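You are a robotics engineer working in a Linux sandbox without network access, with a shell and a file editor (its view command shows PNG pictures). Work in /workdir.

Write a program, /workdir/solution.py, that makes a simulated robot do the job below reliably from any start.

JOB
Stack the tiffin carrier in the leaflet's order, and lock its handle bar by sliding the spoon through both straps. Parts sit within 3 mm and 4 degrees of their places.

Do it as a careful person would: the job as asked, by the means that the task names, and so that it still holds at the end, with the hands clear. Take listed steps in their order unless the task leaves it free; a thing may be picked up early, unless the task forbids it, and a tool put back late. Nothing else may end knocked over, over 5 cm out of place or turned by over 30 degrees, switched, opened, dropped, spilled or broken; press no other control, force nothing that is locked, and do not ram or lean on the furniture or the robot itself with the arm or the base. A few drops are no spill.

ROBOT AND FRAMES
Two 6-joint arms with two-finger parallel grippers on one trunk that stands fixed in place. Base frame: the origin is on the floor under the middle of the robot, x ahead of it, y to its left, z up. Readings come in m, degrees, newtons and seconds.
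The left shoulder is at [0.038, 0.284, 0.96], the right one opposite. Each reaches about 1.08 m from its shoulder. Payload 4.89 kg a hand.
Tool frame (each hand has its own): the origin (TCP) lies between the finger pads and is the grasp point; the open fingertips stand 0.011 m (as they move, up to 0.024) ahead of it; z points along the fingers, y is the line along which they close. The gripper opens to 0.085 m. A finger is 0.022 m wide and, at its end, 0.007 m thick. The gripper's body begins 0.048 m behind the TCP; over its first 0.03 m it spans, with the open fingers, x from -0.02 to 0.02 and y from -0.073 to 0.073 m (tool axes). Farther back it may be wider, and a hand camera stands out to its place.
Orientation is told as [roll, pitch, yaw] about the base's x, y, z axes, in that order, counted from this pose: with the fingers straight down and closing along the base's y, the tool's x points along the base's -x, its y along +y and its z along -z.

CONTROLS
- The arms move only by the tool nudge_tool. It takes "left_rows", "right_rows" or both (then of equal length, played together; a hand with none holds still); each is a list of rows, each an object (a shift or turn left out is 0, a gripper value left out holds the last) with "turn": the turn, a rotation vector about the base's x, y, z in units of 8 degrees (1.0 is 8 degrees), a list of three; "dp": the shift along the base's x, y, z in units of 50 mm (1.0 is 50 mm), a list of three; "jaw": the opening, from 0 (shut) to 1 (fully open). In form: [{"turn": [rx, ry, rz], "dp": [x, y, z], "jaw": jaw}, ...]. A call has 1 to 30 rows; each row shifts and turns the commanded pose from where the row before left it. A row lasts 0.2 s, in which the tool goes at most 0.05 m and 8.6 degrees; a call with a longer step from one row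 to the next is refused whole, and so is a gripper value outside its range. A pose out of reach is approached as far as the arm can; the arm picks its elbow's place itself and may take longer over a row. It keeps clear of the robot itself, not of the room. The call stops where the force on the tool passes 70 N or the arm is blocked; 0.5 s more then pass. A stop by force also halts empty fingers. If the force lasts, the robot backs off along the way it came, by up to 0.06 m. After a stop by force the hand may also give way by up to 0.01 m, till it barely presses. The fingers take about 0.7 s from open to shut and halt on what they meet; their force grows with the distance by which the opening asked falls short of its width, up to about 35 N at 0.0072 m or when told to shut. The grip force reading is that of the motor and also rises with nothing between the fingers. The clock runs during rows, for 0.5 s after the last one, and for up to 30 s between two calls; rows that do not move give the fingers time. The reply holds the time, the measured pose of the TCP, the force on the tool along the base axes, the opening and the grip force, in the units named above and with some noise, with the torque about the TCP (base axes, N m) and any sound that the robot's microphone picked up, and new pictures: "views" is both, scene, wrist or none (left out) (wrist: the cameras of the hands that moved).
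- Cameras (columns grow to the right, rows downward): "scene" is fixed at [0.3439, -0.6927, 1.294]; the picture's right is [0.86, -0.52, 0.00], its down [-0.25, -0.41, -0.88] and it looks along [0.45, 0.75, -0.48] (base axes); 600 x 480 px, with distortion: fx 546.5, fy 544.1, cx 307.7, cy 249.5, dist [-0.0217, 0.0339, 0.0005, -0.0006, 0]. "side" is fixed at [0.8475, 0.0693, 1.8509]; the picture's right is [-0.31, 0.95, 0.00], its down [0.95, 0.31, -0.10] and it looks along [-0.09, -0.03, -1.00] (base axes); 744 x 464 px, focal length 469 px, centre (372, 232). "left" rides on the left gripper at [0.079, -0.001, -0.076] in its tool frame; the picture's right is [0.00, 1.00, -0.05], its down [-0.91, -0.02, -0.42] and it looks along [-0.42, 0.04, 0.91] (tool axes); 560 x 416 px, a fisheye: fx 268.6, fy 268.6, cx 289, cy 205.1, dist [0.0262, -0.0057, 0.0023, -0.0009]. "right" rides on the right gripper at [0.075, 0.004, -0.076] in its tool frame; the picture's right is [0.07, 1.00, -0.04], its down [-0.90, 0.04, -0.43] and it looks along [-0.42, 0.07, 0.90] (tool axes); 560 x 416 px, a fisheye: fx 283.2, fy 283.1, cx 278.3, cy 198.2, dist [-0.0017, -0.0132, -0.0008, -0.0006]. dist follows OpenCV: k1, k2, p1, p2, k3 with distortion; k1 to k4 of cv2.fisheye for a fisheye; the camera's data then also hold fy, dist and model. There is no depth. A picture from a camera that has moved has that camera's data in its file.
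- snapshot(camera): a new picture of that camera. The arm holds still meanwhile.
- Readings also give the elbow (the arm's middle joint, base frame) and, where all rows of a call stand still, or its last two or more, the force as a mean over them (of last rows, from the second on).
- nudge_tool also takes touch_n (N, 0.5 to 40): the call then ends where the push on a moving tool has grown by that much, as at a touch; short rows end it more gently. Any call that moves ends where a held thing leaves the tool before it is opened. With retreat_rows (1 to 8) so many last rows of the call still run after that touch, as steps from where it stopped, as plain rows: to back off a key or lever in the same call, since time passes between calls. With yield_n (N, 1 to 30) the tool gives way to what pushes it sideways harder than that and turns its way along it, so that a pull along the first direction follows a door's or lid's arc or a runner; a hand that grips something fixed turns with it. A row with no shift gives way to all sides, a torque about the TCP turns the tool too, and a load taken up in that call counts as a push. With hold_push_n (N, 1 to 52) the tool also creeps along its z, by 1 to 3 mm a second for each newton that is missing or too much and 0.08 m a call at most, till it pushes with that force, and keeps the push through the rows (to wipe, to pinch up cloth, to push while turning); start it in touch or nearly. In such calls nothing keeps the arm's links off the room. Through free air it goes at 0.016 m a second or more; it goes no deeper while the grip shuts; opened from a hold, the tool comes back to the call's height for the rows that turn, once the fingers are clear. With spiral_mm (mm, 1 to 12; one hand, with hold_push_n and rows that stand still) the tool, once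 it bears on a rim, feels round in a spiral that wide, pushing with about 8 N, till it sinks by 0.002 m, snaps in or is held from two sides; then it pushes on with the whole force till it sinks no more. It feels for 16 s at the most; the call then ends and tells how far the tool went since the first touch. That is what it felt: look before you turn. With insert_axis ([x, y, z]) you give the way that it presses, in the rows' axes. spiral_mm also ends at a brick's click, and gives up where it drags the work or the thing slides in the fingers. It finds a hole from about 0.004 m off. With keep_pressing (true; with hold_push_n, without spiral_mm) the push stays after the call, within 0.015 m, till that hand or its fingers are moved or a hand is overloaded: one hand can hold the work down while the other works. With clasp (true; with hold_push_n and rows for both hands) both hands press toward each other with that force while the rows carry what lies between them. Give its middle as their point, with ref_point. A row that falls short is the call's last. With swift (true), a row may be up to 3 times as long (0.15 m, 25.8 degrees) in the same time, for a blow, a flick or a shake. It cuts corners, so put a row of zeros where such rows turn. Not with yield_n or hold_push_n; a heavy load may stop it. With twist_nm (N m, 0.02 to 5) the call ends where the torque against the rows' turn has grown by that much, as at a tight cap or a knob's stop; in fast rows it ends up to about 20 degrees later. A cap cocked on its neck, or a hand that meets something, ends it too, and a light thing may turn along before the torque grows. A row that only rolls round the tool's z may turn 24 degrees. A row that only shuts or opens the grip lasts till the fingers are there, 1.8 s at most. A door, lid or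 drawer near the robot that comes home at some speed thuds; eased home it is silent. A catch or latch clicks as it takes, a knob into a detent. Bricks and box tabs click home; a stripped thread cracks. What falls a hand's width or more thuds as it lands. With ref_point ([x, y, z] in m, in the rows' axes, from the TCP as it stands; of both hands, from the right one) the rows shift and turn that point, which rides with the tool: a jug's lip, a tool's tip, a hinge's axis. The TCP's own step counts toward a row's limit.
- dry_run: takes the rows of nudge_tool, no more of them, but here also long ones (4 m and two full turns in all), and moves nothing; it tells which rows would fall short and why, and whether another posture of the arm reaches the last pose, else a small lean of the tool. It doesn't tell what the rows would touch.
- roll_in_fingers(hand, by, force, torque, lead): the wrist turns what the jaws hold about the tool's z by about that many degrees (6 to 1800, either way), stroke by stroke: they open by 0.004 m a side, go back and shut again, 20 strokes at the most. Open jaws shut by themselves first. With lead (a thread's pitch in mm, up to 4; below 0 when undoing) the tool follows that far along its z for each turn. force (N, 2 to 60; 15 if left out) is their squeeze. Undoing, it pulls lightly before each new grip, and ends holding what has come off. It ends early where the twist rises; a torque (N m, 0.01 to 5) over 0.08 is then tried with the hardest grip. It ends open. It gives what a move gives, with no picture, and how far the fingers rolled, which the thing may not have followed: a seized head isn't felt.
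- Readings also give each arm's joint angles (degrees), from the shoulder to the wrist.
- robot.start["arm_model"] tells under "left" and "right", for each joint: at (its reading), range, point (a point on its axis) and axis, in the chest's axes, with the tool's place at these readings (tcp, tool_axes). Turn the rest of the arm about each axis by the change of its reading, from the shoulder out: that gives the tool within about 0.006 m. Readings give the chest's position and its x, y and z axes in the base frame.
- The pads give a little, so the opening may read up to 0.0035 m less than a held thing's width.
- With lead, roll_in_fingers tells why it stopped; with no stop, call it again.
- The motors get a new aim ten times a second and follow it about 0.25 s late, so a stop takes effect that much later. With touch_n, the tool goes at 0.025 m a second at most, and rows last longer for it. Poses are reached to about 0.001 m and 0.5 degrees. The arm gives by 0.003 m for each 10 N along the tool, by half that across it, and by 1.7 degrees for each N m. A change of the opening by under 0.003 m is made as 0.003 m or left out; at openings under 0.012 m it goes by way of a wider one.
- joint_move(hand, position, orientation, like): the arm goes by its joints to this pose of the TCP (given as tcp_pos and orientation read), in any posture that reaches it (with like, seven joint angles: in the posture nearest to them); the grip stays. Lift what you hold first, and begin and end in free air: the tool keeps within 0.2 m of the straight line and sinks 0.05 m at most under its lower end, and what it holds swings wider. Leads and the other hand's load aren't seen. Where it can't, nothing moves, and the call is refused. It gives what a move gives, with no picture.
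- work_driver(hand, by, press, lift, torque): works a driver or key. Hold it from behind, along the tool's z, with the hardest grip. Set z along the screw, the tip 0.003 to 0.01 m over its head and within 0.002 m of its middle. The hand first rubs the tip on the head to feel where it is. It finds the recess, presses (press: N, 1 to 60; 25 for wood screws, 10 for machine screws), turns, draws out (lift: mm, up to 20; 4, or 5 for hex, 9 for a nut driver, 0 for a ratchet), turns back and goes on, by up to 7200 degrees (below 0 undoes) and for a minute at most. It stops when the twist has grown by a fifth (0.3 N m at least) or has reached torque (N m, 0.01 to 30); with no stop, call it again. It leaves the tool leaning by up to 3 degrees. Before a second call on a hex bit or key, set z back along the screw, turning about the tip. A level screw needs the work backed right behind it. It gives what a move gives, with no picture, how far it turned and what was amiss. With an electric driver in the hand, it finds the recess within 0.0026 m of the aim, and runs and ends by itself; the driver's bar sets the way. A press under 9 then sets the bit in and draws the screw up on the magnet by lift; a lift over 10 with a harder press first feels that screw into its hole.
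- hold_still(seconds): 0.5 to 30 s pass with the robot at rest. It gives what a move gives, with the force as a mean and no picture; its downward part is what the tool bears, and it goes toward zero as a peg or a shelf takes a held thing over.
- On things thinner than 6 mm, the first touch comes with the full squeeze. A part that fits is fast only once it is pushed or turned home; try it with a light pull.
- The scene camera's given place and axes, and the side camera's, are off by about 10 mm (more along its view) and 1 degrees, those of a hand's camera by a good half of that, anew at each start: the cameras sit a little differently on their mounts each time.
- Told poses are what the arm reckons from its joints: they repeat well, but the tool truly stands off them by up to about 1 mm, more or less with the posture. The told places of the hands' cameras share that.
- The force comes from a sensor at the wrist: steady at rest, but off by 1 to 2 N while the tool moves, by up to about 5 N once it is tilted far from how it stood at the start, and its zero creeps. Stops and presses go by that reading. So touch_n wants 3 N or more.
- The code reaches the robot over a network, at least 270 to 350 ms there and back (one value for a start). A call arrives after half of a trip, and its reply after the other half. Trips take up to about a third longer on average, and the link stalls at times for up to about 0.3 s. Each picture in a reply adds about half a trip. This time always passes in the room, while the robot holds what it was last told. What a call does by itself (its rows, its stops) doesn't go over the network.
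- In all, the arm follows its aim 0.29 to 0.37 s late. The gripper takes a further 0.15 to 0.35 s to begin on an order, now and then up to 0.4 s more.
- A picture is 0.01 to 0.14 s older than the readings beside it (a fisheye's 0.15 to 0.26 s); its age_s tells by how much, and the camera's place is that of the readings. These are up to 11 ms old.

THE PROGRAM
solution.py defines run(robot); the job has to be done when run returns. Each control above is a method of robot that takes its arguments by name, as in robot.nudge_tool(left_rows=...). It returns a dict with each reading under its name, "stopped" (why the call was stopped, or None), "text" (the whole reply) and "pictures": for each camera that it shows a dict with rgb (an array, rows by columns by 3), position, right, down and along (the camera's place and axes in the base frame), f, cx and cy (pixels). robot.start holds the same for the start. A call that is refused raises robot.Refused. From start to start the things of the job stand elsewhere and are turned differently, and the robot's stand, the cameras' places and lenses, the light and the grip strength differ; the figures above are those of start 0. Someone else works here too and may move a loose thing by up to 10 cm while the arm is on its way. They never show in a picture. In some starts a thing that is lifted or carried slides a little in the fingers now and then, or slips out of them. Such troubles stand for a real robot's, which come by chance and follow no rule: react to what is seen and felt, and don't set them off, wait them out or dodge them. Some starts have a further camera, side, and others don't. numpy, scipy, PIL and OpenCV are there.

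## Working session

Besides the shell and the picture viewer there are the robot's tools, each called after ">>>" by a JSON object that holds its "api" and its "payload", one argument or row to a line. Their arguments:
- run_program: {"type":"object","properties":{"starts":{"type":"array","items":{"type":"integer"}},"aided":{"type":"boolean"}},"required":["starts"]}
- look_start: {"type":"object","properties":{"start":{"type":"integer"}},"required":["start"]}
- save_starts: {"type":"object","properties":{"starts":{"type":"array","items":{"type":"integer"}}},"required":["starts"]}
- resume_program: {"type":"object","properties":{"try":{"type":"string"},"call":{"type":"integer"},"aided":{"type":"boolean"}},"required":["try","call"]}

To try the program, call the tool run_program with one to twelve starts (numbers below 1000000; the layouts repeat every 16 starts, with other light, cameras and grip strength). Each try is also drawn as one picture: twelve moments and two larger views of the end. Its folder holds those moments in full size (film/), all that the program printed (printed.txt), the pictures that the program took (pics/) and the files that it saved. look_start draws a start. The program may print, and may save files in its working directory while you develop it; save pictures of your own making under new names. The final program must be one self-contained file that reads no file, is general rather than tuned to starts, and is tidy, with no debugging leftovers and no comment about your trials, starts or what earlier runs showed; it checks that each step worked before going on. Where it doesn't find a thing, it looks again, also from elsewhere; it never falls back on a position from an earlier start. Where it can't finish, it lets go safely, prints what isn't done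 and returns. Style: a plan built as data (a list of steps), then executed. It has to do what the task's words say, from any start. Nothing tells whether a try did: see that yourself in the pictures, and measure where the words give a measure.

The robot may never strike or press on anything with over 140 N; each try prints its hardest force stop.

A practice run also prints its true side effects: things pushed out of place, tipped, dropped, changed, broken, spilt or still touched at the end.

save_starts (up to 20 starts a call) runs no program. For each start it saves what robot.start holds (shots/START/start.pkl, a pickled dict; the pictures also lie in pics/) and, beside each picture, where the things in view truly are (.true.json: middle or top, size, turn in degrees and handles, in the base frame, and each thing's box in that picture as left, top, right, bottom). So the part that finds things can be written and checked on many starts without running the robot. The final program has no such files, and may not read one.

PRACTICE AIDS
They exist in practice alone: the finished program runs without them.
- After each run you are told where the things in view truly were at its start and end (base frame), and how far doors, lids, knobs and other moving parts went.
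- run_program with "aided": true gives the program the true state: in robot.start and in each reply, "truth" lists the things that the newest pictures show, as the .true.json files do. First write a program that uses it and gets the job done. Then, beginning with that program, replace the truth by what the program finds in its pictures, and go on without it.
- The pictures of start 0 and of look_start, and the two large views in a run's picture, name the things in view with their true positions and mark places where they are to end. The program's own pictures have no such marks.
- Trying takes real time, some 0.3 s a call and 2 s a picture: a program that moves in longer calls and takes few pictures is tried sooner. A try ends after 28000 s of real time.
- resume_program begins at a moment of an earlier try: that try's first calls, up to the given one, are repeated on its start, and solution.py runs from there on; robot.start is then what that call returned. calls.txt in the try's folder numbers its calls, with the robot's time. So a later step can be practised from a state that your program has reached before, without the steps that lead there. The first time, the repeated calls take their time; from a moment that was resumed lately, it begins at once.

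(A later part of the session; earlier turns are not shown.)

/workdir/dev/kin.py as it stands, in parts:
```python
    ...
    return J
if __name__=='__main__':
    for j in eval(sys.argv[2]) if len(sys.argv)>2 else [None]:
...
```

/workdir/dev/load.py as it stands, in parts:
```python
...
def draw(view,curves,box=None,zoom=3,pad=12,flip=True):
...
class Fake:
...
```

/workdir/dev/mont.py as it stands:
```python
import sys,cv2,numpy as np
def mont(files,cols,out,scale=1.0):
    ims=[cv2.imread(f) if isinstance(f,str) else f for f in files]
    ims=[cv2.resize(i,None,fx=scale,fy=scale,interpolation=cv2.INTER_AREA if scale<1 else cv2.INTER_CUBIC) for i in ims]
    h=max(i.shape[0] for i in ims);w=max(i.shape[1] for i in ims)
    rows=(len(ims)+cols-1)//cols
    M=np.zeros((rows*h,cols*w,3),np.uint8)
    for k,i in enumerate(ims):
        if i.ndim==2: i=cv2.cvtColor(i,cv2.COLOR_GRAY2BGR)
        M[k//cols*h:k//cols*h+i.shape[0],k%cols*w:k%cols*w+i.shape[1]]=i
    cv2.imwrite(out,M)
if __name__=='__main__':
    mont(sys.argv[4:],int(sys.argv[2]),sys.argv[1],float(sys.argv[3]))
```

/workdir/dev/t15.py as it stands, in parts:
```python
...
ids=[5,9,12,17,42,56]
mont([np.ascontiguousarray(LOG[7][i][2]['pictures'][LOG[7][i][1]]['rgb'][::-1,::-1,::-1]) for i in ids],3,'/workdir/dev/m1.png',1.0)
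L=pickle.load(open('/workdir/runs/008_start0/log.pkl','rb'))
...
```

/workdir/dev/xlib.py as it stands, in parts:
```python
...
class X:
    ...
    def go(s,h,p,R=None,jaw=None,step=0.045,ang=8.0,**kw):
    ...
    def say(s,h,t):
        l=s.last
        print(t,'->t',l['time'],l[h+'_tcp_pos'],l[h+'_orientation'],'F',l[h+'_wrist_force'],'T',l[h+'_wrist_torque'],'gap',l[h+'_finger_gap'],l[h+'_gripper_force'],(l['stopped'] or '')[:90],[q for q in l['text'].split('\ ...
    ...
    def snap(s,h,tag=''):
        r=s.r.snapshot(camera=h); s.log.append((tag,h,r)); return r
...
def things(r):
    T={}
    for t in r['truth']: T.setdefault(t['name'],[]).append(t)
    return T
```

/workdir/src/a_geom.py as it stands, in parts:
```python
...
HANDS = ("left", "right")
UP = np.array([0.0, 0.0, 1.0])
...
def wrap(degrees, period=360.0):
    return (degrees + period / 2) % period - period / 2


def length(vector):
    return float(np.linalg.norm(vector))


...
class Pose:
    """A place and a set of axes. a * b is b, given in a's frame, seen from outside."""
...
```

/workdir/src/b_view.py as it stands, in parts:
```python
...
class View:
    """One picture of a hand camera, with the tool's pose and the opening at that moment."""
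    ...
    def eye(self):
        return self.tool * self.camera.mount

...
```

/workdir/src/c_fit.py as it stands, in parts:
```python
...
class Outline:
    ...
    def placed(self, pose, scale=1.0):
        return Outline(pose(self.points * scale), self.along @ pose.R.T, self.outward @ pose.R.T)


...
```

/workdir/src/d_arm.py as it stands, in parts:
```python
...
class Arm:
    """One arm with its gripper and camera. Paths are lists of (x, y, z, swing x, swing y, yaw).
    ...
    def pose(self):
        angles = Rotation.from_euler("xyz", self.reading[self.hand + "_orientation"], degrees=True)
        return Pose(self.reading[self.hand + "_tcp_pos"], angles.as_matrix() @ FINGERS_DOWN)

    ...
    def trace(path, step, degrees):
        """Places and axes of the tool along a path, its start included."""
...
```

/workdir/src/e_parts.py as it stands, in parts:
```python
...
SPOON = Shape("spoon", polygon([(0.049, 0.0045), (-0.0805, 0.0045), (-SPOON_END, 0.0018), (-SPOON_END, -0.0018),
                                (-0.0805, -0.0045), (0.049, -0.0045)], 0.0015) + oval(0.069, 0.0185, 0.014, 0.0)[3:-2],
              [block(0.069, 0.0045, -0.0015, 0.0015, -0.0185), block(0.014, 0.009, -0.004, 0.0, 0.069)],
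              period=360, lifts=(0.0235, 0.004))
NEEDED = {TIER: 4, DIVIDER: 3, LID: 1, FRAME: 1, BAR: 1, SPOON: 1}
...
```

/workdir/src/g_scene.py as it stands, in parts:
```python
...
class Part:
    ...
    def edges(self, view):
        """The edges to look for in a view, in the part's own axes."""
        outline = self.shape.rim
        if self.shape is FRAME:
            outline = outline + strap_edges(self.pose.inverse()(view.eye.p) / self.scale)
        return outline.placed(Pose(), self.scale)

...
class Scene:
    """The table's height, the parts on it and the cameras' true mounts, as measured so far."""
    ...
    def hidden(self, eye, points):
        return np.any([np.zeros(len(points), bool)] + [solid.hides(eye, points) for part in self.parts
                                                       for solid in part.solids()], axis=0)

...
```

>>> {"api": "run_program", "payload": {
  "starts": [32,33,34,35,37,45],
  "aided": true
}}

```text
start 32: the program ran to its end; ended at 88 s after 38 calls; force stops 0; side effects: none; picture: runs/012_start32/film.png
truly, at the start (base frame, m): tiffin carrier frame middle [0.748, 0.074, 0.842], turned 179.0 degrees; tomato rice tier middle [0.641, 0.178, 0.766], turned -81.0 degrees; divider plate middle [0.877, 0.23, 0.75], turned -90.0 degrees; lemon rice tier middle [0.741, -0.207, 0.766], turned -96.0 degrees; divider plate middle [0.844, 0.38, 0.75], turned -149.0 degrees; green beans tier middle [0.673, -0.095, 0.766], turned -20.0 degrees; divider plate middle [0.887, 0.057, 0.75], turned 178.0 degrees; curd rice tier middle [0.628, 0.368, 0.766], turned 33.0 degrees; tiffin carrier lid middle [0.913, -0.072, 0.756], turned 101.0 degrees; handle bar middle [0.726, 0.354, 0.762],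 turned 93.0 degrees; locking spoon middle [0.857, -0.336, 0.767], turned -153.0 degrees
truly, at the end (base frame, m): tiffin carrier frame middle [0.748, 0.074, 0.842], turned 179.0 degrees; tomato rice tier middle [0.641, 0.178, 0.766], turned -81.0 degrees; divider plate middle [0.877, 0.23, 0.75], turned -90.0 degrees; lemon rice tier middle [0.741, -0.207, 0.766], turned -96.0 degrees; divider plate middle [0.844, 0.38, 0.75], turned -149.0 degrees; green beans tier middle [0.673, -0.095, 0.766], turned -20.0 degrees; divider plate middle [0.887, 0.057, 0.75], turned 178.0 degrees; curd rice tier middle [0.628, 0.368, 0.766], turned 33.0 degrees; tiffin carrier lid middle [0.913, -0.072, 0.756], turned 101.0 degrees; handle bar middle [0.726, 0.354, 0.762], turned 93.0 degrees; locking spoon middle [0.857, -0.336, 0.767], turned -153.0 degrees; wooden spoon rest middle [0.864, -0.335, 0.755], turned -171.0 degrees
Could not find the parts and read the leaflet: the right arm has no room to look.

start 33: the program ran to its end; ended at 120 s after 54 calls; force stops 0; side effects: none; picture: runs/012_start33/film.png
truly, at the start (base frame, m): tiffin carrier frame middle [0.821, 0.096, 0.847], turned -94.0 degrees; tomato rice tier middle [0.702, -0.045, 0.77], turned 3.0 degrees; divider plate middle [0.849, 0.237, 0.753], turned -101.0 degrees; lemon rice tier middle [0.664, 0.314, 0.77], turned -165.0 degrees; divider plate middle [0.89, 0.359, 0.753], turned -164.0 degrees; green beans tier middle [0.664, 0.086, 0.77], turned -130.0 degrees; divider plate middle [0.839, -0.051, 0.753], turned -12.0 degrees; curd rice tier middle [0.634, -0.214, 0.77], turned 42.0 degrees; tiffin carrier lid middle [0.837, -0.198, 0.76], turned -91.0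 degrees; handle bar middle [0.847, 0.509, 0.765], turned 171.0 degrees; locking spoon middle [0.819, -0.322, 0.772], turned 157.0 degrees; wooden spoon rest middle [0.821, -0.323, 0.759], turned 157.0 degrees
truly, at the end (base frame, m): tiffin carrier frame middle [0.77, 0.062, 0.847], turned -92.0 degrees; tomato rice tier middle [0.702, -0.045, 0.77], turned 3.0 degrees; divider plate middle [0.849, 0.237, 0.753], turned -101.0 degrees; lemon rice tier middle [0.664, 0.314, 0.77], turned -165.0 degrees; divider plate middle [0.89, 0.359, 0.753], turned -164.0 degrees; green beans tier middle [0.66, 0.14, 0.77], turned -129.0 degrees; divider plate middle [0.839, -0.051, 0.753], turned -12.0 degrees; curd rice tier middle [0.634, -0.214, 0.77], turned 42.0 degrees; tiffin carrier lid middle [0.837, -0.198, 0.76], turned -91.0 degrees; handle bar middle [0.847, 0.509, 0.765], turned 171.0 degrees; locking spoon middle [0.819, -0.322, 0.772], turned 157.0 degrees; tiffin carrier leaflet middle [1.114, 0.004, 0.885], turned -108.0 degrees
Could not stand the frame within reach: the frame is not where it was.

start 34: the program ran to its end; ended at 527 s after 259 calls; force stops 0; side effects: tiffin lid is still touched; picture: runs/012_start34/film.png
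truly, at the start (base frame, m): tiffin carrier frame middle [0.85, 0.128, 0.839], turned 164.0 degrees; tomato rice tier middle [0.706, -0.027, 0.762], turned 14.0 degrees; divider plate middle [0.828, 0.265, 0.745], turned -161.0 degrees; lemon rice tier middle [0.639, 0.339, 0.762], turned -111.0 degrees; divider plate middle [0.815, 0.38, 0.745], turned -70.0 degrees; green beans tier middle [0.649, 0.164, 0.762], turned 25.0 degrees; divider plate middle [0.877, -0.063, 0.745], turned 179.0 degrees; curd rice tier middle [0.671, -0.165, 0.762], turned 90.0 degrees; tiffin carrier lid middle [0.929, -0.164, 0.752], turned 161.0 degrees; handle bar middle [0.748, 0.465, 0.757], turned -156.0 degrees; locking spoon middle [0.9, -0.31, 0.762], turned -151.0 degrees
truly, at the end (base frame, m): tiffin carrier frame middle [0.741, 0.092, 0.839], turned 90.0 degrees; tomato rice tier middle [0.742, 0.092, 0.765], turned 28.0 degrees; divider plate middle [0.742, 0.091, 0.784], turned -175.0 degrees; lemon rice tier middle [0.742, 0.09, 0.803], turned 174.0 degrees; divider plate middle [0.741, 0.091, 0.859], turned -131.0 degrees; green beans tier middle [0.742, 0.091, 0.841], turned -34.0 degrees; divider plate middle [0.743, 0.091, 0.822], turned -120.0 degrees; curd rice tier middle [0.742, 0.091, 0.928], turned 136.0 degrees; tiffin carrier lid middle [0.741, 0.091, 0.959], turned -123.0 degrees; handle bar middle [0.748, 0.465, 0.757], turned -156.0 degrees; locking spoon middle [0.9, -0.31, 0.762], turned -151.0 degrees; tiffin carrier leaflet middle [1.128, 0.17, 0.883], turned -87.0 degrees
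Could not put on the lid: the lid does not go into its seat.

start 35: the program ran to its end; ended at 484 s after 228 calls; force stops 0; side effects: none; picture: runs/012_start35/film.png
truly, at the start (base frame, m): tiffin carrier frame middle [0.717, 0.094, 0.843], turned -90.0 degrees; tomato rice tier middle [0.743, 0.423, 0.767], turned -148.0 degrees; divider plate middle [0.885, 0.267, 0.75], turned 17.0 degrees; lemon rice tier middle [0.733, -0.126, 0.767], turned 172.0 degrees; divider plate middle [0.915, 0.385, 0.75], turned -86.0 degrees; green beans tier middle [0.695, 0.298, 0.767], turned 107.0 degrees; divider plate middle [0.887, -0.101, 0.75], turned -86.0 degrees; curd rice tier middle [0.878, 0.069, 0.767], turned 168.0 degrees; tiffin carrier lid middle [0.971, -0.228, 0.757], turned -99.0 degrees; handle bar middle [1.022, 0.508, 0.762], turned -60.0 degrees; locking spoon middle [0.812, -0.333, 0.767], turned 150.0 degrees; wooden spoon rest middle [0.815, -0.336, 0.756], turned 135.0 degrees
truly, at the end (base frame, m): tiffin carrier frame middle [0.717, 0.094, 0.843], turned -90.0 degrees; tomato rice tier middle [0.717, 0.094, 0.77], turned 107.0 degrees; divider plate middle [0.718, 0.094, 0.788], turned -13.0 degrees; lemon rice tier middle [0.718, 0.095, 0.807], turned -129.0 degrees; divider plate middle [0.719, 0.095, 0.864], turned -148.0 degrees; green beans tier middle [0.718, 0.094, 0.845], turned 32.0 degrees; divider plate middle [0.718, 0.095, 0.826], turned -56.0 degrees; curd rice tier middle [0.718, 0.095, 0.883], turned 90.0 degrees; tiffin carrier lid middle [0.717, 0.095, 0.911], turned -26.0 degrees; handle bar middle [0.964, 0.44, 0.762], turned -69.0 degrees; locking spoon middle [0.812, -0.333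, 0.767], turned 150.0 degrees; tiffin carrier leaflet middle [1.173, 0.113, 0.872], turned -87.0 degrees
Could not put the handle bar over the straps: the handle bar is not where it was.

start 37: the program ran to its end; ended at 456 s after 215 calls; force stops 0; side effects: tiffin lid is still touched; picture: runs/012_start37/film.png
truly, at the start (base frame, m): tiffin carrier frame middle [0.91, 0.048, 0.834], turned 166.0 degrees; tomato rice tier middle [0.661, -0.235, 0.755], turned -93.0 degrees; divider plate middle [0.879, 0.235, 0.737], turned -92.0 degrees; lemon rice tier middle [0.691, -0.12, 0.755], turned -75.0 degrees; divider plate middle [0.798, 0.404, 0.737], turned -93.0 degrees; green beans tier middle [0.716, 0.227, 0.755], turned 46.0 degrees; divider plate middle [0.894, -0.107, 0.737], turned -102.0 degrees; curd rice tier middle [0.766, 0.092, 0.755], turned 43.0 degrees; tiffin carrier lid middle [0.915, -0.273, 0.744], turned -104.0 degrees; handle bar middle [0.912, 0.553, 0.75], turned 138.0 degrees; locking spoon middle [0.792, -0.387, 0.756], turned -161.0 degrees; wooden spoon rest middle [0.793, -0.386, 0.743], turned -161.0 degrees
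truly, at the end (base frame, m): tiffin carrier frame middle [0.78, -0.029, 0.834], turned 89.0 degrees; tomato rice tier middle [0.78, -0.028, 0.758], turned -50.0 degrees; divider plate middle [0.781, -0.028, 0.816], turned -121.0 degrees; lemon rice tier middle [0.781, -0.028, 0.797], turned -17.0 degrees; divider plate middle [0.781, -0.029, 0.855], turned -156.0 degrees; green beans tier middle [0.783, -0.028, 0.836], turned -28.0 degrees; divider plate middle [0.781, -0.028, 0.777], turned -88.0 degrees; curd rice tier middle [0.78, -0.029, 0.875], turned 58.0 degrees; tiffin carrier lid middle [0.915, -0.273, 0.744], turned -104.0 degrees; handle bar middle [0.912, 0.553, 0.75], turned 138.0 degrees; locking spoon middle [0.792, -0.387, 0.756], turned -161.0 degrees; wooden spoon rest middle [0.793, -0.386, 0.743], turned -161.0 degrees; tiffin carrier leaflet middle [1.152, 0.046, 0.863], turned -111.0 degrees
Could not put on the lid: the fingers missed the lid.

start 45: the program ran to its end; ended at 88 s after 38 calls; force stops 0; side effects: none; picture: runs/012_start45/film.png
truly, at the start (base frame, m): tiffin carrier frame middle [0.754, 0.057, 0.837], turned -17.0 degrees; tomato rice tier middle [0.751, 0.405, 0.762], turned 166.0 degrees; divider plate middle [0.92, 0.17, 0.746], turned 133.0 degrees; lemon rice tier middle [0.803, -0.093, 0.762], turned 121.0 degrees; divider plate middle [0.937, 0.441, 0.746], turned 7.0 degrees; green beans tier middle [0.715, 0.235, 0.762], turned -72.0 degrees; divider plate middle [0.953, -0.075, 0.746], turned 149.0 degrees; curd rice tier middle [0.801, -0.224, 0.762], turned 143.0 degrees; tiffin carrier lid middle [0.917, -0.247, 0.752], turned -60.0 degrees; handle bar middle [0.813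, 0.535, 0.757], turned 17.0 degrees; locking spoon middle [0.908, -0.338, 0.764], turned 92.0 degrees
truly, at the end (base frame, m): tiffin carrier frame middle [0.754, 0.057, 0.837], turned -17.0 degrees; tomato rice tier middle [0.751, 0.405, 0.762], turned 166.0 degrees; divider plate middle [0.92, 0.17, 0.746], turned 133.0 degrees; lemon rice tier middle [0.803, -0.093, 0.762], turned 121.0 degrees; divider plate middle [0.937, 0.441, 0.746], turned 7.0 degrees; green beans tier middle [0.715, 0.235, 0.762], turned -72.0 degrees; divider plate middle [0.953, -0.075, 0.746], turned 149.0 degrees; curd rice tier middle [0.801, -0.224, 0.762], turned 143.0 degrees; tiffin carrier lid middle [0.917, -0.247, 0.752], turned -60.0 degrees; handle bar middle [0.813, 0.535, 0.757], turned 17.0 degrees; locking spoon middle [0.908, -0.338, 0.764], turned 92.0 degrees; wooden spoon rest middle [0.936, -0.334, 0.752], turned 173.0 degrees
Could not find the parts and read the leaflet: the right arm has no room to look.
```

```bash
cd /workdir/runs && cut -c1-150 012_start34/log.txt | sed 's/yaw 0.0 //; s/\[0.0 0.0 0.0\] //; s/tilt 0.0\/0$//' | awk 'NR<50 || NR>85'
```

```text
    0 survey
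    0 overview 
   94 free_spoon
   94 stand_frame
   94 relocate frame 
   94 take frame left lean0 
   98   fit0 locate frame [16] sup 0.87 moved [0.6 -0.5 0.1] [0.0 0.0 -0.0] err [0.1 -1.0 -0.8] yaw -0.0 
  103   lower False [-0.2 -0.2 -0.5] F [0.0, -0.3, 1.2]
  105   open_to 19.2
  114   lower True [0.6 0.7 -0.5] F [0.2, -0.5, -1.4]
  114 let_go left
  117   fit1 locate frame [17] sup 0.92 moved [1.3 1.3 0.1] [0.0 0.0 0.1] err [0.3 0.3 -0.6] yaw 0.1 
  122   fit2 check_pile frame [18] sup 0.78 moved [0.0 -0.3 -0.0] [0.0 0.0 0.2] err [0.4 -0.1 -0.6] yaw 0.3 
  122 stack tier
  122 take tier right lean0 
  130   fit3 locate tier [19] sup 0.89 moved [-0.2 0.5 0.6] err [0.3 0.4 0.7] 
  134   settle [-0.7 0.6 0.6]
  138   lower False [1.0 0.2 -0.3] F [-0.1, 0.1, 0.6]
  140   open_to 3.1
  142   fit4 check_hold tier [20] sup 0.93 moved [0.5 0.3 -0.0] [0.5 -0.6 -0.0] err [-0.1 0.4 0.6] tilt 0.7/0
  146   fit5 check_hold tier [21] sup 0.95 moved [0.3 0.2 -0.9] [-0.1 -0.3 0.0] err [0.7 0.3 -0.1] tilt 0.5/1
  146   fit6 stack frame [21] sup 0.83 moved [0.2 1.1 0.2] err [0.6 1.0 -0.3] yaw 0.3 
  154   fit7 check_hold tier [22] sup 0.96 moved [-0.1 -0.0 0.3] [0.2 0.4 -0.0] err [0.4 0.1 -0.2] tilt 0.3/1
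  160   lower True [-0.1 0.5 0.9] F [-0.3, 0.1, -1.9]
  160 let_go right
  168   fit8 check_pile frame [23] sup 0.83 moved [0.5 -0.7 0.0] [0.0 0.0 -0.3] err [1.0 0.3 -0.3] yaw -0.0 
  168   fit9 stack tier [23] sup 0.73 moved [0.7 0.5 0.8] [-0.1 -0.8 0.0] err [1.5 -0.2 0.6] tilt 0.8/0
  168 stack divider plate
  168 take divider plate left lean0 
  176   fit10 locate plate [24] sup 0.98 moved [-0.7 0.5 0.2] err [-0.1 0.1 0.5] 
  181   settle [-0.3 -0.7 0.2]
  185   lower True [-0.3 0.1 1.4] F [-0.2, 0.2, 0.7]
  190   fit11 check_hold plate [25] sup 0.97 moved [0.2 -0.1 0.5] [-0.3 -0.2 -0.0] err [-0.2 0.1 0.3] tilt 0.1/0
  196   fit12 check_hold plate [26] sup 0.89 moved [-0.1 -0.2 -0.0] [-0.1 -0.2 0.0] err [-0.5 -0.5 -0.4] tilt 0.5/0
  196   fit13 stack tier [26] sup 0.72 moved [-1.0 0.1 -0.1] err [0.5 -0.0 0.5] tilt 0.8/0
  206   fit14 check_hold plate [27] sup 0.93 moved [0.4 -0.1 -0.2] [-0.3 -0.2 0.0] err [0.6 -0.5 -0.0] tilt 0.3/0
  211   settle [-0.3 -0.7 0.5]
  214   lower True [0.2 -0.1 0.0] F [0.0, -0.3, 0.8]
  214 let_go left
  222   fit15 check_pile frame [28] sup 0.73 moved [0.4 -0.3 0.0] [0.0 0.0 0.2] err [0.4 -0.8 -0.4] yaw 0.1 
  222   fit16 stack plate [28] sup 0.91 moved [1.7 0.9 -0.0] [-0.1 0.3 0.0] err [1.2 -0.9 -0.8] tilt 0.3/0
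  222 stack tier
  222 take tier left lean0 
  226   fit17 locate tier [29] sup 0.91 moved [-1.0 0.1 0.0] err [-0.2 -0.4 0.1] 
  231   lower False [0.1 -0.2 0.0] F [0.1, 0.0, 0.4]
  233   open_to 3.7
  235   fit18 check_hold tier [30] sup 0.78 moved [0.5 -0.6 -0.0] [-0.2 -1.0 -0.0] err [0.2 -0.9 0.0] tilt 0.8/0
  240   fit19 check_hold tier [31] sup 0.88 moved [0.6 0.9 -0.3] [0.5 -0.4 -0.0] err [-0.4 0.3 -0.4] tilt 0.6/1
  240   fit20 stack plate [31] sup 0.96 moved [0.0 0.3 0.3] err [1.2 -0.6 -0.5] tilt 0.3/0
  372   fit39 check_hold plate [45] sup 0.93 moved [-0.2 -0.2 0.6] [0.1 0.0 0.0] err [0.2 -0.3 -0.2] tilt 0.2/0
  377   fit40 check_hold plate [46] sup 0.84 moved [0.3 0.2 0.0] [-0.1 -0.2 0.0] err [-0.2 0.3 0.2] tilt 0.4/0
  377   fit41 stack tier [46] sup 0.96 moved [0.3 0.5 -0.1] err [0.7 -0.1 0.1] tilt 0.6/0
  382   settle [-0.1 -0.1 0.7]
  386   fit42 check_hold plate [47] sup 0.97 moved [0.1 0.1 -0.4] [-0.1 0.0 0.0] err [-0.5 -0.3 -0.3] tilt 0.2/0
  391   lower True [0.3 -0.0 0.2] F [0.3, 0.0, 1.4]
  391 let_go left
  399   fit43 check_pile frame [48] sup 0.74 moved [-0.2 -0.7 0.0] [0.0 0.0 0.3] err [0.5 -1.0 -0.3] yaw 0.4 
  399   fit44 stack plate [48] sup 0.97 moved [-0.1 -0.6 0.3] [-0.1 -0.2 0.0] err [0.3 -0.6 -0.9] tilt 0.2/0
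  399 stack tier
  399 take tier right lean0 
  407   fit45 locate tier [49] sup 0.90 moved [-0.4 0.7 0.3] err [0.4 -0.0 0.4] 
  411   settle [0.5 0.3 0.3]
  415   lower False [-0.3 -0.1 0.5] F [-0.4, -0.1, 1.1]
  416   open_to 3.7
  419   fit46 check_hold tier [50] sup 0.95 moved [0.5 -0.3 -0.3] [-0.1 -0.5 -0.0] err [0.4 0.2 0.3] tilt 0.6/0
  424   fit47 check_hold tier [51] sup 0.86 moved [0.0 -0.0 -1.1] [0.2 0.1 -0.0] err [0.7 0.8 -0.1] tilt 0.1/1
  424   fit48 stack plate [51] sup 0.98 moved [1.1 0.8 0.2] err [1.4 0.2 -0.7] tilt 0.2/0
  432   fit49 check_hold tier [52] sup 0.90 moved [0.0 0.1 0.3] [-0.2 -0.1 0.0] err [0.6 -0.1 0.2] tilt 0.2/1
  436   settle [0.0 -0.6 -0.4]
  440   lower True [0.1 0.5 0.2] F [-0.2, 0.0, -0.6]
  440 let_go right
  446   fit50 check_pile frame [53] sup 0.75 moved [-0.4 -0.5 0.0] [0.0 0.0 -0.2] err [1.2 -0.7 -0.2] yaw 0.2 
  446   fit51 stack tier [53] sup 0.92 moved [1.4 0.3 0.3] [0.0 -0.7 0.0] err [1.4 -0.4 -0.5] tilt 0.7/0
  446 stack lid
  446 take lid right lean8 
  450   fit52 locate lid [54] sup 0.98 moved [-1.4 -0.5 0.9] err [0.1 -0.0 0.7] 
  456   lower False [-0.2 -0.1 -0.1] F [-0.4, 0.6, 0.7]
  458   open_to 34.1
  460   fit53 check_hold lid [55] sup 0.98 moved [0.4 -0.0 0.0] [0.1 -0.2 0.0] err [0.1 -0.3 1.1] tilt 0.1/0
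  466   fit54 check_hold lid [56] sup 0.97 moved [0.1 -0.5 -0.4] [-0.3 -0.1 -0.0] err [-0.1 -0.6 0.2] tilt 0.3/0
  466   fit55 stack tier [56] sup 0.94 moved [-0.0 0.4 0.0] err [1.3 0.0 -0.5] tilt 0.7/0
  474   fit56 check_hold lid [57] sup 0.96 moved [0.1 -0.2 -0.2] [0.4 0.2 0.0] err [0.9 -0.2 0.0] tilt 0.4/0
  479   lower True [0.5 0.6 4.2] F [-0.9, 1.2, 0.9]
  483   fit57 check_hold lid [58] sup 0.97 moved [-0.2 0.6 0.3] [-0.4 -0.2 -0.0] err [0.1 -0.2 1.0] tilt 0.6/0
  483   fit58 stack tier [58] sup 0.93 moved [-0.3 -0.7 0.0] err [1.1 0.3 -0.5] tilt 0.7/0
  488   fit59 check_hold lid [59] sup 0.96 moved [0.3 -0.6 -0.2] [0.2 0.1 0.0] err [0.2 -0.1 -0.1] tilt 0.3/0
  494   lower True [-0.4 0.4 3.6] F [-0.4, 0.8, 0.5]
  498   fit60 check_hold lid [60] sup 0.94 moved [0.1 0.1 -0.0] [-0.1 0.1 0.0] err [0.2 -0.3 -0.2] tilt 0.3/0
  498   fit61 stack tier [60] sup 0.33 moved [-0.2 0.7 -0.1] err [0.8 1.0 37.5] tilt 0.7/0
  504   fit62 check_hold lid [61] sup 0.95 moved [-0.3 0.1 -0.1] [-0.1 -0.1 -0.0] err [0.7 -0.2 0.1] tilt 0.2/0
  508   lower True [-0.1 -0.5 3.7] F [-0.5, 0.6, -1.3]
  512   fit63 check_hold lid [62] sup 0.94 moved [0.3 -0.0 0.2] [0.1 -0.0 -0.0] err [0.3 -0.4 -0.2] tilt 0.1/0
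  512   fit64 stack tier [62] sup 0.35 moved [-0.7 -0.4 -0.0] err [0.2 0.6 37.4] tilt 0.7/0
  518   fit65 check_hold lid [63] sup 0.94 moved [-0.3 0.1 0.0] [-0.0 0.1 0.0] err [0.0 -0.6 0.5] tilt 0.1/0
  522   lower True [-0.7 -0.2 3.9] F [-0.4, 0.7, -0.8]
  526   TROUBLE stack the lid does not go into its seat
  526 cpu 20
```

```bash
cd /workdir/runs && for s in 33 35 37; do tail -n 12 012_start$s/log.txt | cut -c1-150; echo; done
```

```text
  104   lower False [0.2 -0.2 0.5] F [-0.6, -0.2, 0.4]
  106   open_to 3.2
  112   lower True [0.1 -0.3 0.9] F [0.0, -0.4, -2.5]
  112 let_go left
  115   fit1 locate tier [17] sup 0.93 moved [-0.2 -0.2 0.3] [0.0 0.0 0.0] err [-0.2 -0.2 0.3] yaw 0.0 tilt 0.0/0
  115 relocate frame 
  115 take frame left lean0 
  118   fit2 locate frame [18] sup 0.09 moved [-1.8 4.7 -0.1] [0.0 0.0 -1.0] err [49.2 38.7 -1.2] yaw -3.0 tilt 0.0/0
  118   TROUBLE take the frame is not where it was
  118   TROUBLE relocate the frame is not where it was
  118   TROUBLE stand_frame the frame is not where it was
  118 cpu 10

  458   settle [0.2 -0.8 -0.6]
  461   fit54 check_hold lid [55] sup 0.92 moved [0.0 0.1 -0.1] [0.4 0.1 0.0] err [0.1 -0.7 -1.2] yaw 0.0 tilt 0.3/0
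  467   lower True [0.1 0.3 0.6] F [1.0, 0.4, 0.4]
  467 let_go right
  474   fit55 check_pile frame [56] sup 0.76 moved [0.8 -0.2 -0.0] [0.0 0.0 1.2] err [0.7 -0.3 -0.2] yaw -0.2 tilt 0.0/0
  474   fit56 stack lid [56] sup 0.97 moved [-0.3 0.7 0.8] [-0.1 -0.3 0.0] err [0.4 -0.5 -1.2] yaw 0.0 tilt 0.3/0
  474 stack handle bar
  474 take handle bar left lean24 
  483   fit57 locate bar [57] sup 0.02 moved [-0.3 1.2 0.0] [0.0 0.0 0.7] err [56.2 66.7 -0.5] yaw 9.7 tilt 0.0/0
  483   TROUBLE take the handle bar is not where it was
  483   TROUBLE stack the handle bar is not where it was
  483 cpu 23

  430   lower True [-0.2 -0.6 0.5] F [0.3, -0.9, -0.6]
  430 let_go left
  437   fit50 check_pile frame [53] sup 0.67 moved [-0.2 -0.0 -0.1] [0.0 0.0 0.2] err [-0.4 -0.7 -0.4] yaw 0.8 tilt 0.0/0
  437   fit51 stack tier [53] sup 0.89 moved [0.1 -0.3 -0.1] [0.1 -0.1 0.0] err [-0.4 -1.0 -1.1] yaw 0.0 tilt 0.1/0
  437 stack lid
  437 take lid right lean0 
  445   fit52 locate lid [54] sup 0.98 moved [-0.4 0.4 -0.4] [0.0 0.0 0.0] err [0.1 0.4 -0.9] yaw 0.0 tilt 0.0/0
  454   lower False [0.3 -0.4 0.5] F [0.1, 0.3, 0.2]
  456   open_to 35.6
  456   TROUBLE take the fingers missed the lid
  456   TROUBLE stack the fingers missed the lid
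  456 cpu 19
```

```bash
cd /workdir/runs && grep -A12 "take lid" 012_start35/log.txt | cut -c1-140; grep "^jaw 0.00" 007_start0/printed.txt | sed 's/.*gap//' | tr '\n' ' '; for s in 34 35 37; do grep -B1 "let_go" 012_start$s/log.txt | grep lower | awk '{printf "%s ",$6}'; echo; done; cat > ../dev/tr.py <<'EOF'
from load import *
class Trace:
    def __init__(s,run):
        s.D=D=pickle.load(open(glob.glob(f'/workdir/runs/{run}/trace.pkl')[0],'rb'))
        s.A={h:Arm(Fake(D['start']),h) for h in HANDS}
        s.S=Scene([s.A[h].camera for h in HANDS])
        if 'cal' in D:
            s.S.table,s.S.scale=D['cal']['table'],D['cal']['scale']
            for c,(p,R,w) in zip(s.S.cameras,D['cal']['cams']): c.mount,c.swell=Pose(p,R),w
        s.fits=D['fits']
    def view(s,i):
        who,h,g,p,t=s.D['pics'][i]; v=View(dict(p,rgb=cv2.imdecode(p['rgb'],1)),s.A[h].camera,g); v.truth=t; v.who=who; v.hand=h; return v
    def fit(s,i,after=False):
        f=s.fits[i]; sh={k.name:k for k in NEEDED}
        s.S.parts=[Part(sh[n],Pose(p,R),s.S.scale) for n,p,R in f['state']]
        V=[s.view(k) for k in f['views']]
        for v,t in zip(V,f['tools']): v.tool=Pose(*t)
        P=[s.S.parts[k] for k in f['parts']]
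        if after:
            for p in P: p.pose=Pose(*f['motion'])*p.pose
        return P,V,f
def terr(part,truth):
    k=part.shape.name.split()[-1]
    c=part.pose(UP*(part.shape.height*part.scale/2 if part.shape is not SPOON else -0.002))
    ts=[t for t in truth if t['name'].split()[-1]==k]
    if not ts: return np.full(4,np.nan)
    t=min(ts,key=lambda t:length(c-t['centre']))
    return np.append((c-t['centre'])*1000,wrap(part.pose.yaw-t['yaw'],part.shape.period) if part.shape.period else 0)
if __name__=='__main__':
    # tr.py run 'pics' cols scale | tr.py run f 'fits' cols size
    T=Trace(sys.argv[1])
    if sys.argv[2]=='f':
        ims=[]
        for i in eval(sys.argv[3]):
            P,V,f=T.fit(i,True)
            for v in V:
                pts=[p.edges(v).placed(p.pose).points for p in P]; pts=[q[~T.S.hidden(v.eye.p,q)] for q in pts]
                ims.append(draw(v,pts,zoom=int(sys.argv[5]),pad=25))
        n=int(sys.argv[5])+1; mont([cv2.copyMakeBorder(i,0,n-i.shape[0],0,n-i.shape[1],0) for i in ims],int(sys.argv[4]),'/workdir/dev/m1.png',1.0)
    else: mont([np.ascontiguousarray(T.view(i).rgb[::-1,::-1,::-1].astype(np.uint8)) for i in eval(sys.argv[2])],int(sys.argv[3]),'/workdir/dev/m1.png',float(sys.argv[4]))
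EOF
cd ../dev; python tr.py 012_start34 '[54,57,58,60]' 4 0.7
```

```text
  426 take lid right lean8 
  434   fit50 locate lid [52] sup 0.98 moved [1.0 -0.0 -0.2] [0.0 0.0 0.0] err [-0.5 -0.0 -1.0] yaw 0.0 tilt 0.0/0
  438   settle [0.7 0.3 0.5]
  442   lower False [0.8 0.1 -0.1] F [0.2, 0.2, 0.4]
  445   open_to 34.3
  447   fit51 check_hold lid [53] sup 0.97 moved [-0.2 0.5 0.0] [0.1 -0.2 0.0] err [-0.3 0.5 -1.0] yaw 0.0 tilt 0.1/0
  454   fit52 check_hold lid [54] sup 0.93 moved [0.4 -0.2 -0.0] [-0.1 -0.1 -0.0] err [-0.5 -0.6 -0.6] yaw 0.0 tilt 0.0/0
  454   fit53 stack tier [54] sup 0.91 moved [0.1 0.0 -0.0] [0.0 0.0 0.0] err [0.0 -0.3 -0.7] yaw 0.0 tilt 0.3/0
  458   settle [0.2 -0.8 -0.6]
  461   fit54 check_hold lid [55] sup 0.92 moved [0.0 0.1 -0.1] [0.4 0.1 0.0] err [0.1 -0.7 -1.2] yaw 0.0 tilt 0.3/0
  467   lower True [0.1 0.3 0.6] F [1.0, 0.4, 0.4]
  467 let_go right
  474   fit55 check_pile frame [56] sup 0.76 moved [0.8 -0.2 -0.0] [0.0 0.0 1.2] err [0.7 -0.3 -0.2] yaw -0.2 tilt 0.0/0
 0.0026 31.0  []  0.0033 30.4  []  0.0033 30.9  []  0.0036 32.1  []  0.0036 30.3  []  0.0337 35.0  []  0.0248 35.1  [] -0.5] 0.9] 0.0] 0.3] 0.6] 0.0] 0.2] 0.2] 
0.9] 1.2] 1.0] 1.3] 0.9] 1.9] 0.0] 0.6] 
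-0.9] 1.8] 1.7] 1.4] 1.4] 1.2] 1.2] 0.5] 
```

View /workdir/dev/m1.png

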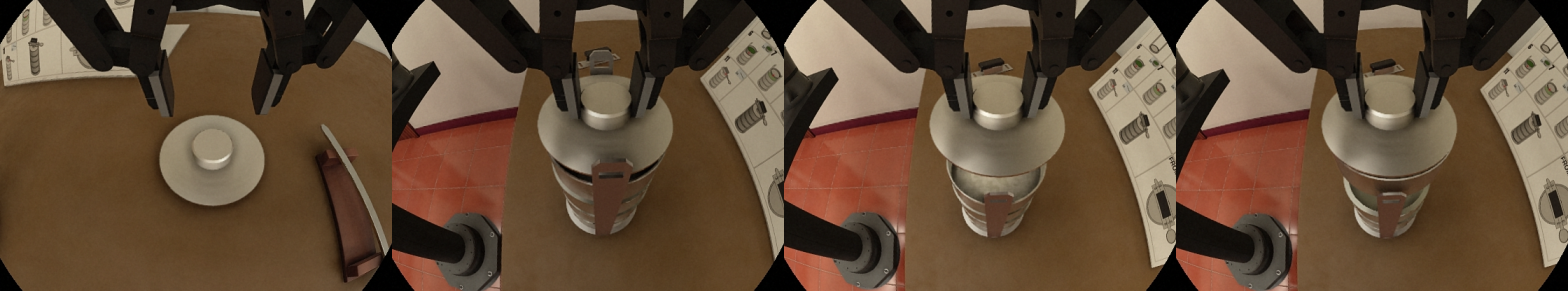

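```bash
cd /workdir && grep -E " 47[0-9]\.| 48[0-3]\." runs/012_start34/calls.txt | cut -c1-120; cat dev/xlib.py > solution.py; cat >> solution.py <<'EOF'
def run(robot):
    x=X(robot); h='right'; p0=x.pose(h)[0]; x.say(h,'at')
    for f in (3,5,7,10,14,20):
        x.go(h,p0-[0,0,0.014],step=0.0007,touch_n=f)
        T=things(x.snap('scene')); print(f,[(k[:4],T[k][0]['foot_top_z'],T[k][0]['tilt']) for k in ('tiffin carrier lid','curd rice tier')])
EOF
```

```text
223 470.8 s nudge_tool
224 473.7 s nudge_tool
225 474.0 s snapshot
226 475.6 s nudge_tool
227 476.9 s nudge_tool
228 479.0 s nudge_tool
229 480.6 s nudge_tool
230 482.7 s nudge_tool
231 483.0 s snapshot
```

>>> {"api": "resume_program", "payload": {
  "try": "012_start34",
  "call": 228,
  "aided": true
}}

```text
start 34: the program ran to its end; ended at 499 s after 12 calls; force stops 0; side effects: tiffin lid is still touched; picture: runs/013_start34/film.png
truly, at the start (base frame, m): tiffin carrier frame middle [0.85, 0.128, 0.839], turned 164.0 degrees; tomato rice tier middle [0.706, -0.027, 0.762], turned 14.0 degrees; divider plate middle [0.828, 0.265, 0.745], turned -161.0 degrees; lemon rice tier middle [0.639, 0.339, 0.762], turned -111.0 degrees; divider plate middle [0.815, 0.38, 0.745], turned -70.0 degrees; green beans tier middle [0.649, 0.164, 0.762], turned 25.0 degrees; divider plate middle [0.877, -0.063, 0.745], turned 179.0 degrees; curd rice tier middle [0.671, -0.165, 0.762], turned 90.0 degrees; tiffin carrier lid middle [0.929, -0.164, 0.752], turned 161.0 degrees; handle bar middle [0.748, 0.465, 0.757], turned -156.0 degrees; locking spoon middle [0.9, -0.31, 0.762], turned -151.0 degrees
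truly, at the end (base frame, m): tiffin carrier frame middle [0.741, 0.092, 0.839], turned 90.0 degrees; tomato rice tier middle [0.742, 0.092, 0.765], turned 28.0 degrees; divider plate middle [0.742, 0.091, 0.784], turned -175.0 degrees; lemon rice tier middle [0.742, 0.09, 0.803], turned 174.0 degrees; divider plate middle [0.742, 0.091, 0.859], turned -131.0 degrees; green beans tier middle [0.742, 0.091, 0.841], turned -34.0 degrees; divider plate middle [0.743, 0.091, 0.821], turned -120.0 degrees; curd rice tier middle [0.742, 0.092, 0.878], turned 136.0 degrees; tiffin carrier lid middle [0.742, 0.092, 0.906], turned -124.0 degrees; handle bar middle [0.748, 0.465, 0.757], turned -156.0 degrees; locking spoon middle [0.9, -0.31, 0.762], turned -151.0 degrees; tiffin carrier leaflet middle [1.128, 0.17, 0.883], turned -87.0 degrees
at ->t 479.0 [0.7424, 0.0894, 0.936] [-0.3, -7.8, 90.1] F [-0.9, 1.2, 0.9] T [-0.18, -0.18, -0.01] gap 0.0341 73.0 stopped in row 6 (right hand): the force on the tool changed by as much as was asked; the  []
go [0.7424 0.0894 0.922 ] ->t 480.7 [0.7424, 0.0894, 0.936] [-0.3, -7.8, 90.1] F [-0.5, 1.2, 1.1] T [-0.18, -0.14, 0.0] gap 0.0341 73.1 stopped in row 4 (right hand): the force on the tool changed by as much as was asked; the  []
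3 [('tiff', [0.897, 0.922], 0), ('curd', [0.856, 0.901], 0)]
go [0.7424 0.0894 0.922 ] ->t 483.6 [0.7423, 0.0891, 0.9338] [0.1, -7.6, 90.0] F [-0.1, 0.9, 1.8] T [-0.04, -0.14, -0.02] gap 0.0341 72.5 stopped in row 9 (right hand): the force on the tool changed by as much as was asked; the  []
5 [('tiff', [0.895, 0.92], 0), ('curd', [0.856, 0.901], 0)]
go [0.7424 0.0894 0.922 ] ->t 486.3 [0.7424, 0.0892, 0.9337] [0.0, -7.6, 90.1] F [-0.8, 0.6, 1.6] T [-0.04, -0.18, -0.02] gap 0.0341 72.9 stopped in row 8 (right hand): the force on the tool changed by as much as was asked; the  []
7 [('tiff', [0.895, 0.919], 0), ('curd', [0.856, 0.901], 0)]
go [0.7424 0.0894 0.922 ] ->t 490.1 [0.7426, 0.0893, 0.9326] [0.0, -7.8, 90.1] F [-0.3, 1.0, 1.3] T [-0.02, -0.16, 0.0] gap 0.0341 73.3 stopped in row 13 (right hand): the force on the tool changed by as much as was asked; the []
10 [('tiff', [0.894, 0.918], 0), ('curd', [0.856, 0.901], 0)]
go [0.7424 0.0894 0.922 ] ->t 494.1 [0.7429, 0.0891, 0.9326] [0.1, -7.7, 90.1] F [-0.5, 1.3, 1.7] T [-0.05, -0.12, 0.01] gap 0.0341 72.8 stopped in row 14 (right hand): the force on the tool changed by as much as was asked; the []
14 [('tiff', [0.894, 0.918], 0), ('curd', [0.856, 0.901], 0)]
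SHORT t_gripper_force: 72.5
right_joint angles: [25.6, 51.7, 0.0, 46.7, 101.9, 83.0, -64.2]
right_elbow: [0.3579, -0.2689, 1.2231]
right joints allow a turn about the tool's z of: [240.0, -110.0]
chest position: [-0.0002, 0.0001, 0.96]
chest axes: [[1.0, 0.0, 0.0005], [0.0, 1.0, 0.0], [-0.0005, 0.0, 1.0]]
go [0.7424 0.0894 0.922 ] ->t 498.6 [0.7426, 0.0888, 0.9324] [-0.1, -7.8, 90.1] F [-0.5, 1.0, 19.6] T [-0.14, 0.09, 0.01] gap 0.0341 72.5  []
20 [('tiff', [0.894, 0.918], 0), ('curd', [0.856, 0.901], 0)]
```

```bash
cd /workdir/dev && cat > t16.py <<'EOF'
from tr import *
for run,k in (('012_start33','frame'),('012_start35','bar')):
    T=Trace(run); last=None
    for i,(who,h,g,p,t) in enumerate(T.D['pics']):
        c=[q['centre'] for q in t if q['name'].endswith(k)]
        if c and (c[0]!=last): print(run,'prev seen',last and j,'now',i,who,h,c[0],p['position']); last=c[0]
        if c: j=i
import collections
E=collections.defaultdict(list)
for run in ('012_start34','012_start35','012_start37'):
    T=Trace(run)
    for i in range(min(len(T.fits),57)):
        P,V,f=T.fit(i,True); E[f['who'],P[0].shape.name,tuple(f['spread']),V[0].hand].append([*terr(P[0],V[0].truth),f['support']])
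for k,v in sorted(E.items()):
    v=np.array(v); print(k,len(v),v.mean(0).round(1)[:4],v.std(0).round(1)[:4],v[:,4].min().round(2))
EOF
python t16.py; python tr.py 012_start37 f '[2,8,29,50,6,13,41,48]' 4 400
```

```text
012_start33 prev seen None now 0 overview left [0.821, 0.096, 0.847] [0.6   0.361 1.14 ]
012_start33 prev seen 17 now 18 take left [0.77, 0.062, 0.847] [0.741 0.151 1.07 ]
012_start35 prev seen None now 0 overview left [1.022, 0.508, 0.762] [0.6   0.359 1.14 ]
012_start35 prev seen 56 now 57 take left [0.964, 0.44, 0.762] [0.92  0.451 0.858]
('check_hold', 'divider plate', (3, 1, 3, 1.5, 3, 0.2), 'left') 18 [-0.3 -0.7 -0.1  0. ] [0.3 0.5 0.3 0. ] 0.78
('check_hold', 'divider plate', (3, 1, 3, 1.5, 3, 0.2), 'right') 9 [ 0.3 -0.1  0.4  0. ] [0.5 0.5 0.5 0. ] 0.76
('check_hold', 'lid', (3, 1, 3, 1.5, 3, 0.2), 'right') 6 [ 0.  -0.3 -0.3  0. ] [0.5 0.4 0.8 0. ] 0.92
('check_hold', 'tier', (3, 1, 3, 1.5, 3, 0.2), 'left') 21 [-0.4 -1.  -0.6  0. ] [0.5 0.7 0.6 0. ] 0.62
('check_hold', 'tier', (3, 1, 3, 1.5, 3, 0.2), 'right') 15 [ 0.2  0.3 -0.5  0. ] [0.4 0.4 0.6 0. ] 0.48
('check_pile', 'frame', (2, 2, 0.3, 0, 0, 1.5), 'left') 15 [-0.1 -0.5 -0.7 -0.3] [0.4 0.3 0.4 0.8] 0.64
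('check_pile', 'frame', (2, 2, 0.3, 0, 0, 1.5), 'right') 10 [ 0.7 -0.1 -0.7  0.1] [0.3 0.4 0.5 0.3] 0.66
('locate', 'divider plate', (4, 4, 0.5, 0, 0, 0), 'left') 6 [-0.2 -0.5  0.   0. ] [0.3 0.5 0.3 0. ] 0.98
('locate', 'divider plate', (4, 4, 0.5, 0, 0, 0), 'right') 3 [ 0.2 -0.4  0.5  0. ] [0.5 0.5 0.5 0. ] 0.96
('locate', 'frame', (4, 4, 0.5, 0, 0, 3), 'left') 4 [-0.3 -0.9 -0.6  0.2] [0.6 0.7 0.2 0.2] 0.87
('locate', 'lid', (4, 4, 0.5, 0, 0, 0), 'right') 3 [-0.1  0.1 -0.4  0. ] [0.3 0.2 0.8 0. ] 0.98
('locate', 'tier', (4, 4, 0.5, 0, 0, 0), 'left') 7 [-0.4 -0.7 -0.1  0. ] [0.3 0.3 0.5 0. ] 0.89
('locate', 'tier', (4, 4, 0.5, 0, 0, 0), 'right') 5 [-0.1  0.2 -0.1  0. ] [0.6 0.3 0.6 0. ] 0.89
('stack', 'divider plate', (2, 2, 0.5, 0, 0, 0), 'left') 6 [ 0.1 -0.8 -0.2  0. ] [0.7 0.4 0.4 0. ] 0.85
('stack', 'divider plate', (2, 2, 0.5, 0, 0, 0), 'right') 3 [ 1.2  0.4 -0.9  0. ] [0.3 0.3 0.2 0. ] 0.89
('stack', 'divider plate', (2, 2, 1.5, 1.5, 1.5, False), 'left') 6 [-0.1 -0.7 -0.7  0. ] [0.7 0.2 0.4 0. ] 0.87
('stack', 'divider plate', (2, 2, 1.5, 1.5, 1.5, False), 'right') 3 [ 0.6 -0.2 -0.4  0. ] [0.6 0.4 0.6 0. ] 0.9
('stack', 'frame', (2, 2, 0.5, 0, 0, 0), 'left') 1 [-0.  -1.1 -1.  -0.7] [0. 0. 0. 0.] 0.79
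('stack', 'frame', (2, 2, 0.5, 0, 0, 0), 'right') 2 [ 0.5  1.  -0.7  0.3] [0.1 0.  0.5 0. ] 0.78
('stack', 'lid', (2, 2, 1.5, 1.5, 1.5, False), 'right') 1 [ 0.4 -0.5 -1.2  0. ] [0. 0. 0. 0.] 0.97
('stack', 'tier', (2, 2, 0.5, 0, 0, 0), 'left') 6 [ 0.  -0.6 -0.2  0. ] [0.5 0.5 0.5 0. ] 0.72
('stack', 'tier', (2, 2, 0.5, 0, 0, 0), 'right') 5 [ 0.6 -0.  -0.4  0. ] [0.5 0.3 0.3 0. ] 0.56
('stack', 'tier', (2, 2, 1.5, 1.5, 1.5, False), 'left') 7 [-0.2 -0.6 -0.3  0. ] [0.5 0.5 0.6 0. ] 0.66
('stack', 'tier', (2, 2, 1.5, 1.5, 1.5, False), 'right') 5 [ 0.9 -0.3 -0.4  0. ] [0.5 0.2 0.5 0. ] 0.68
```

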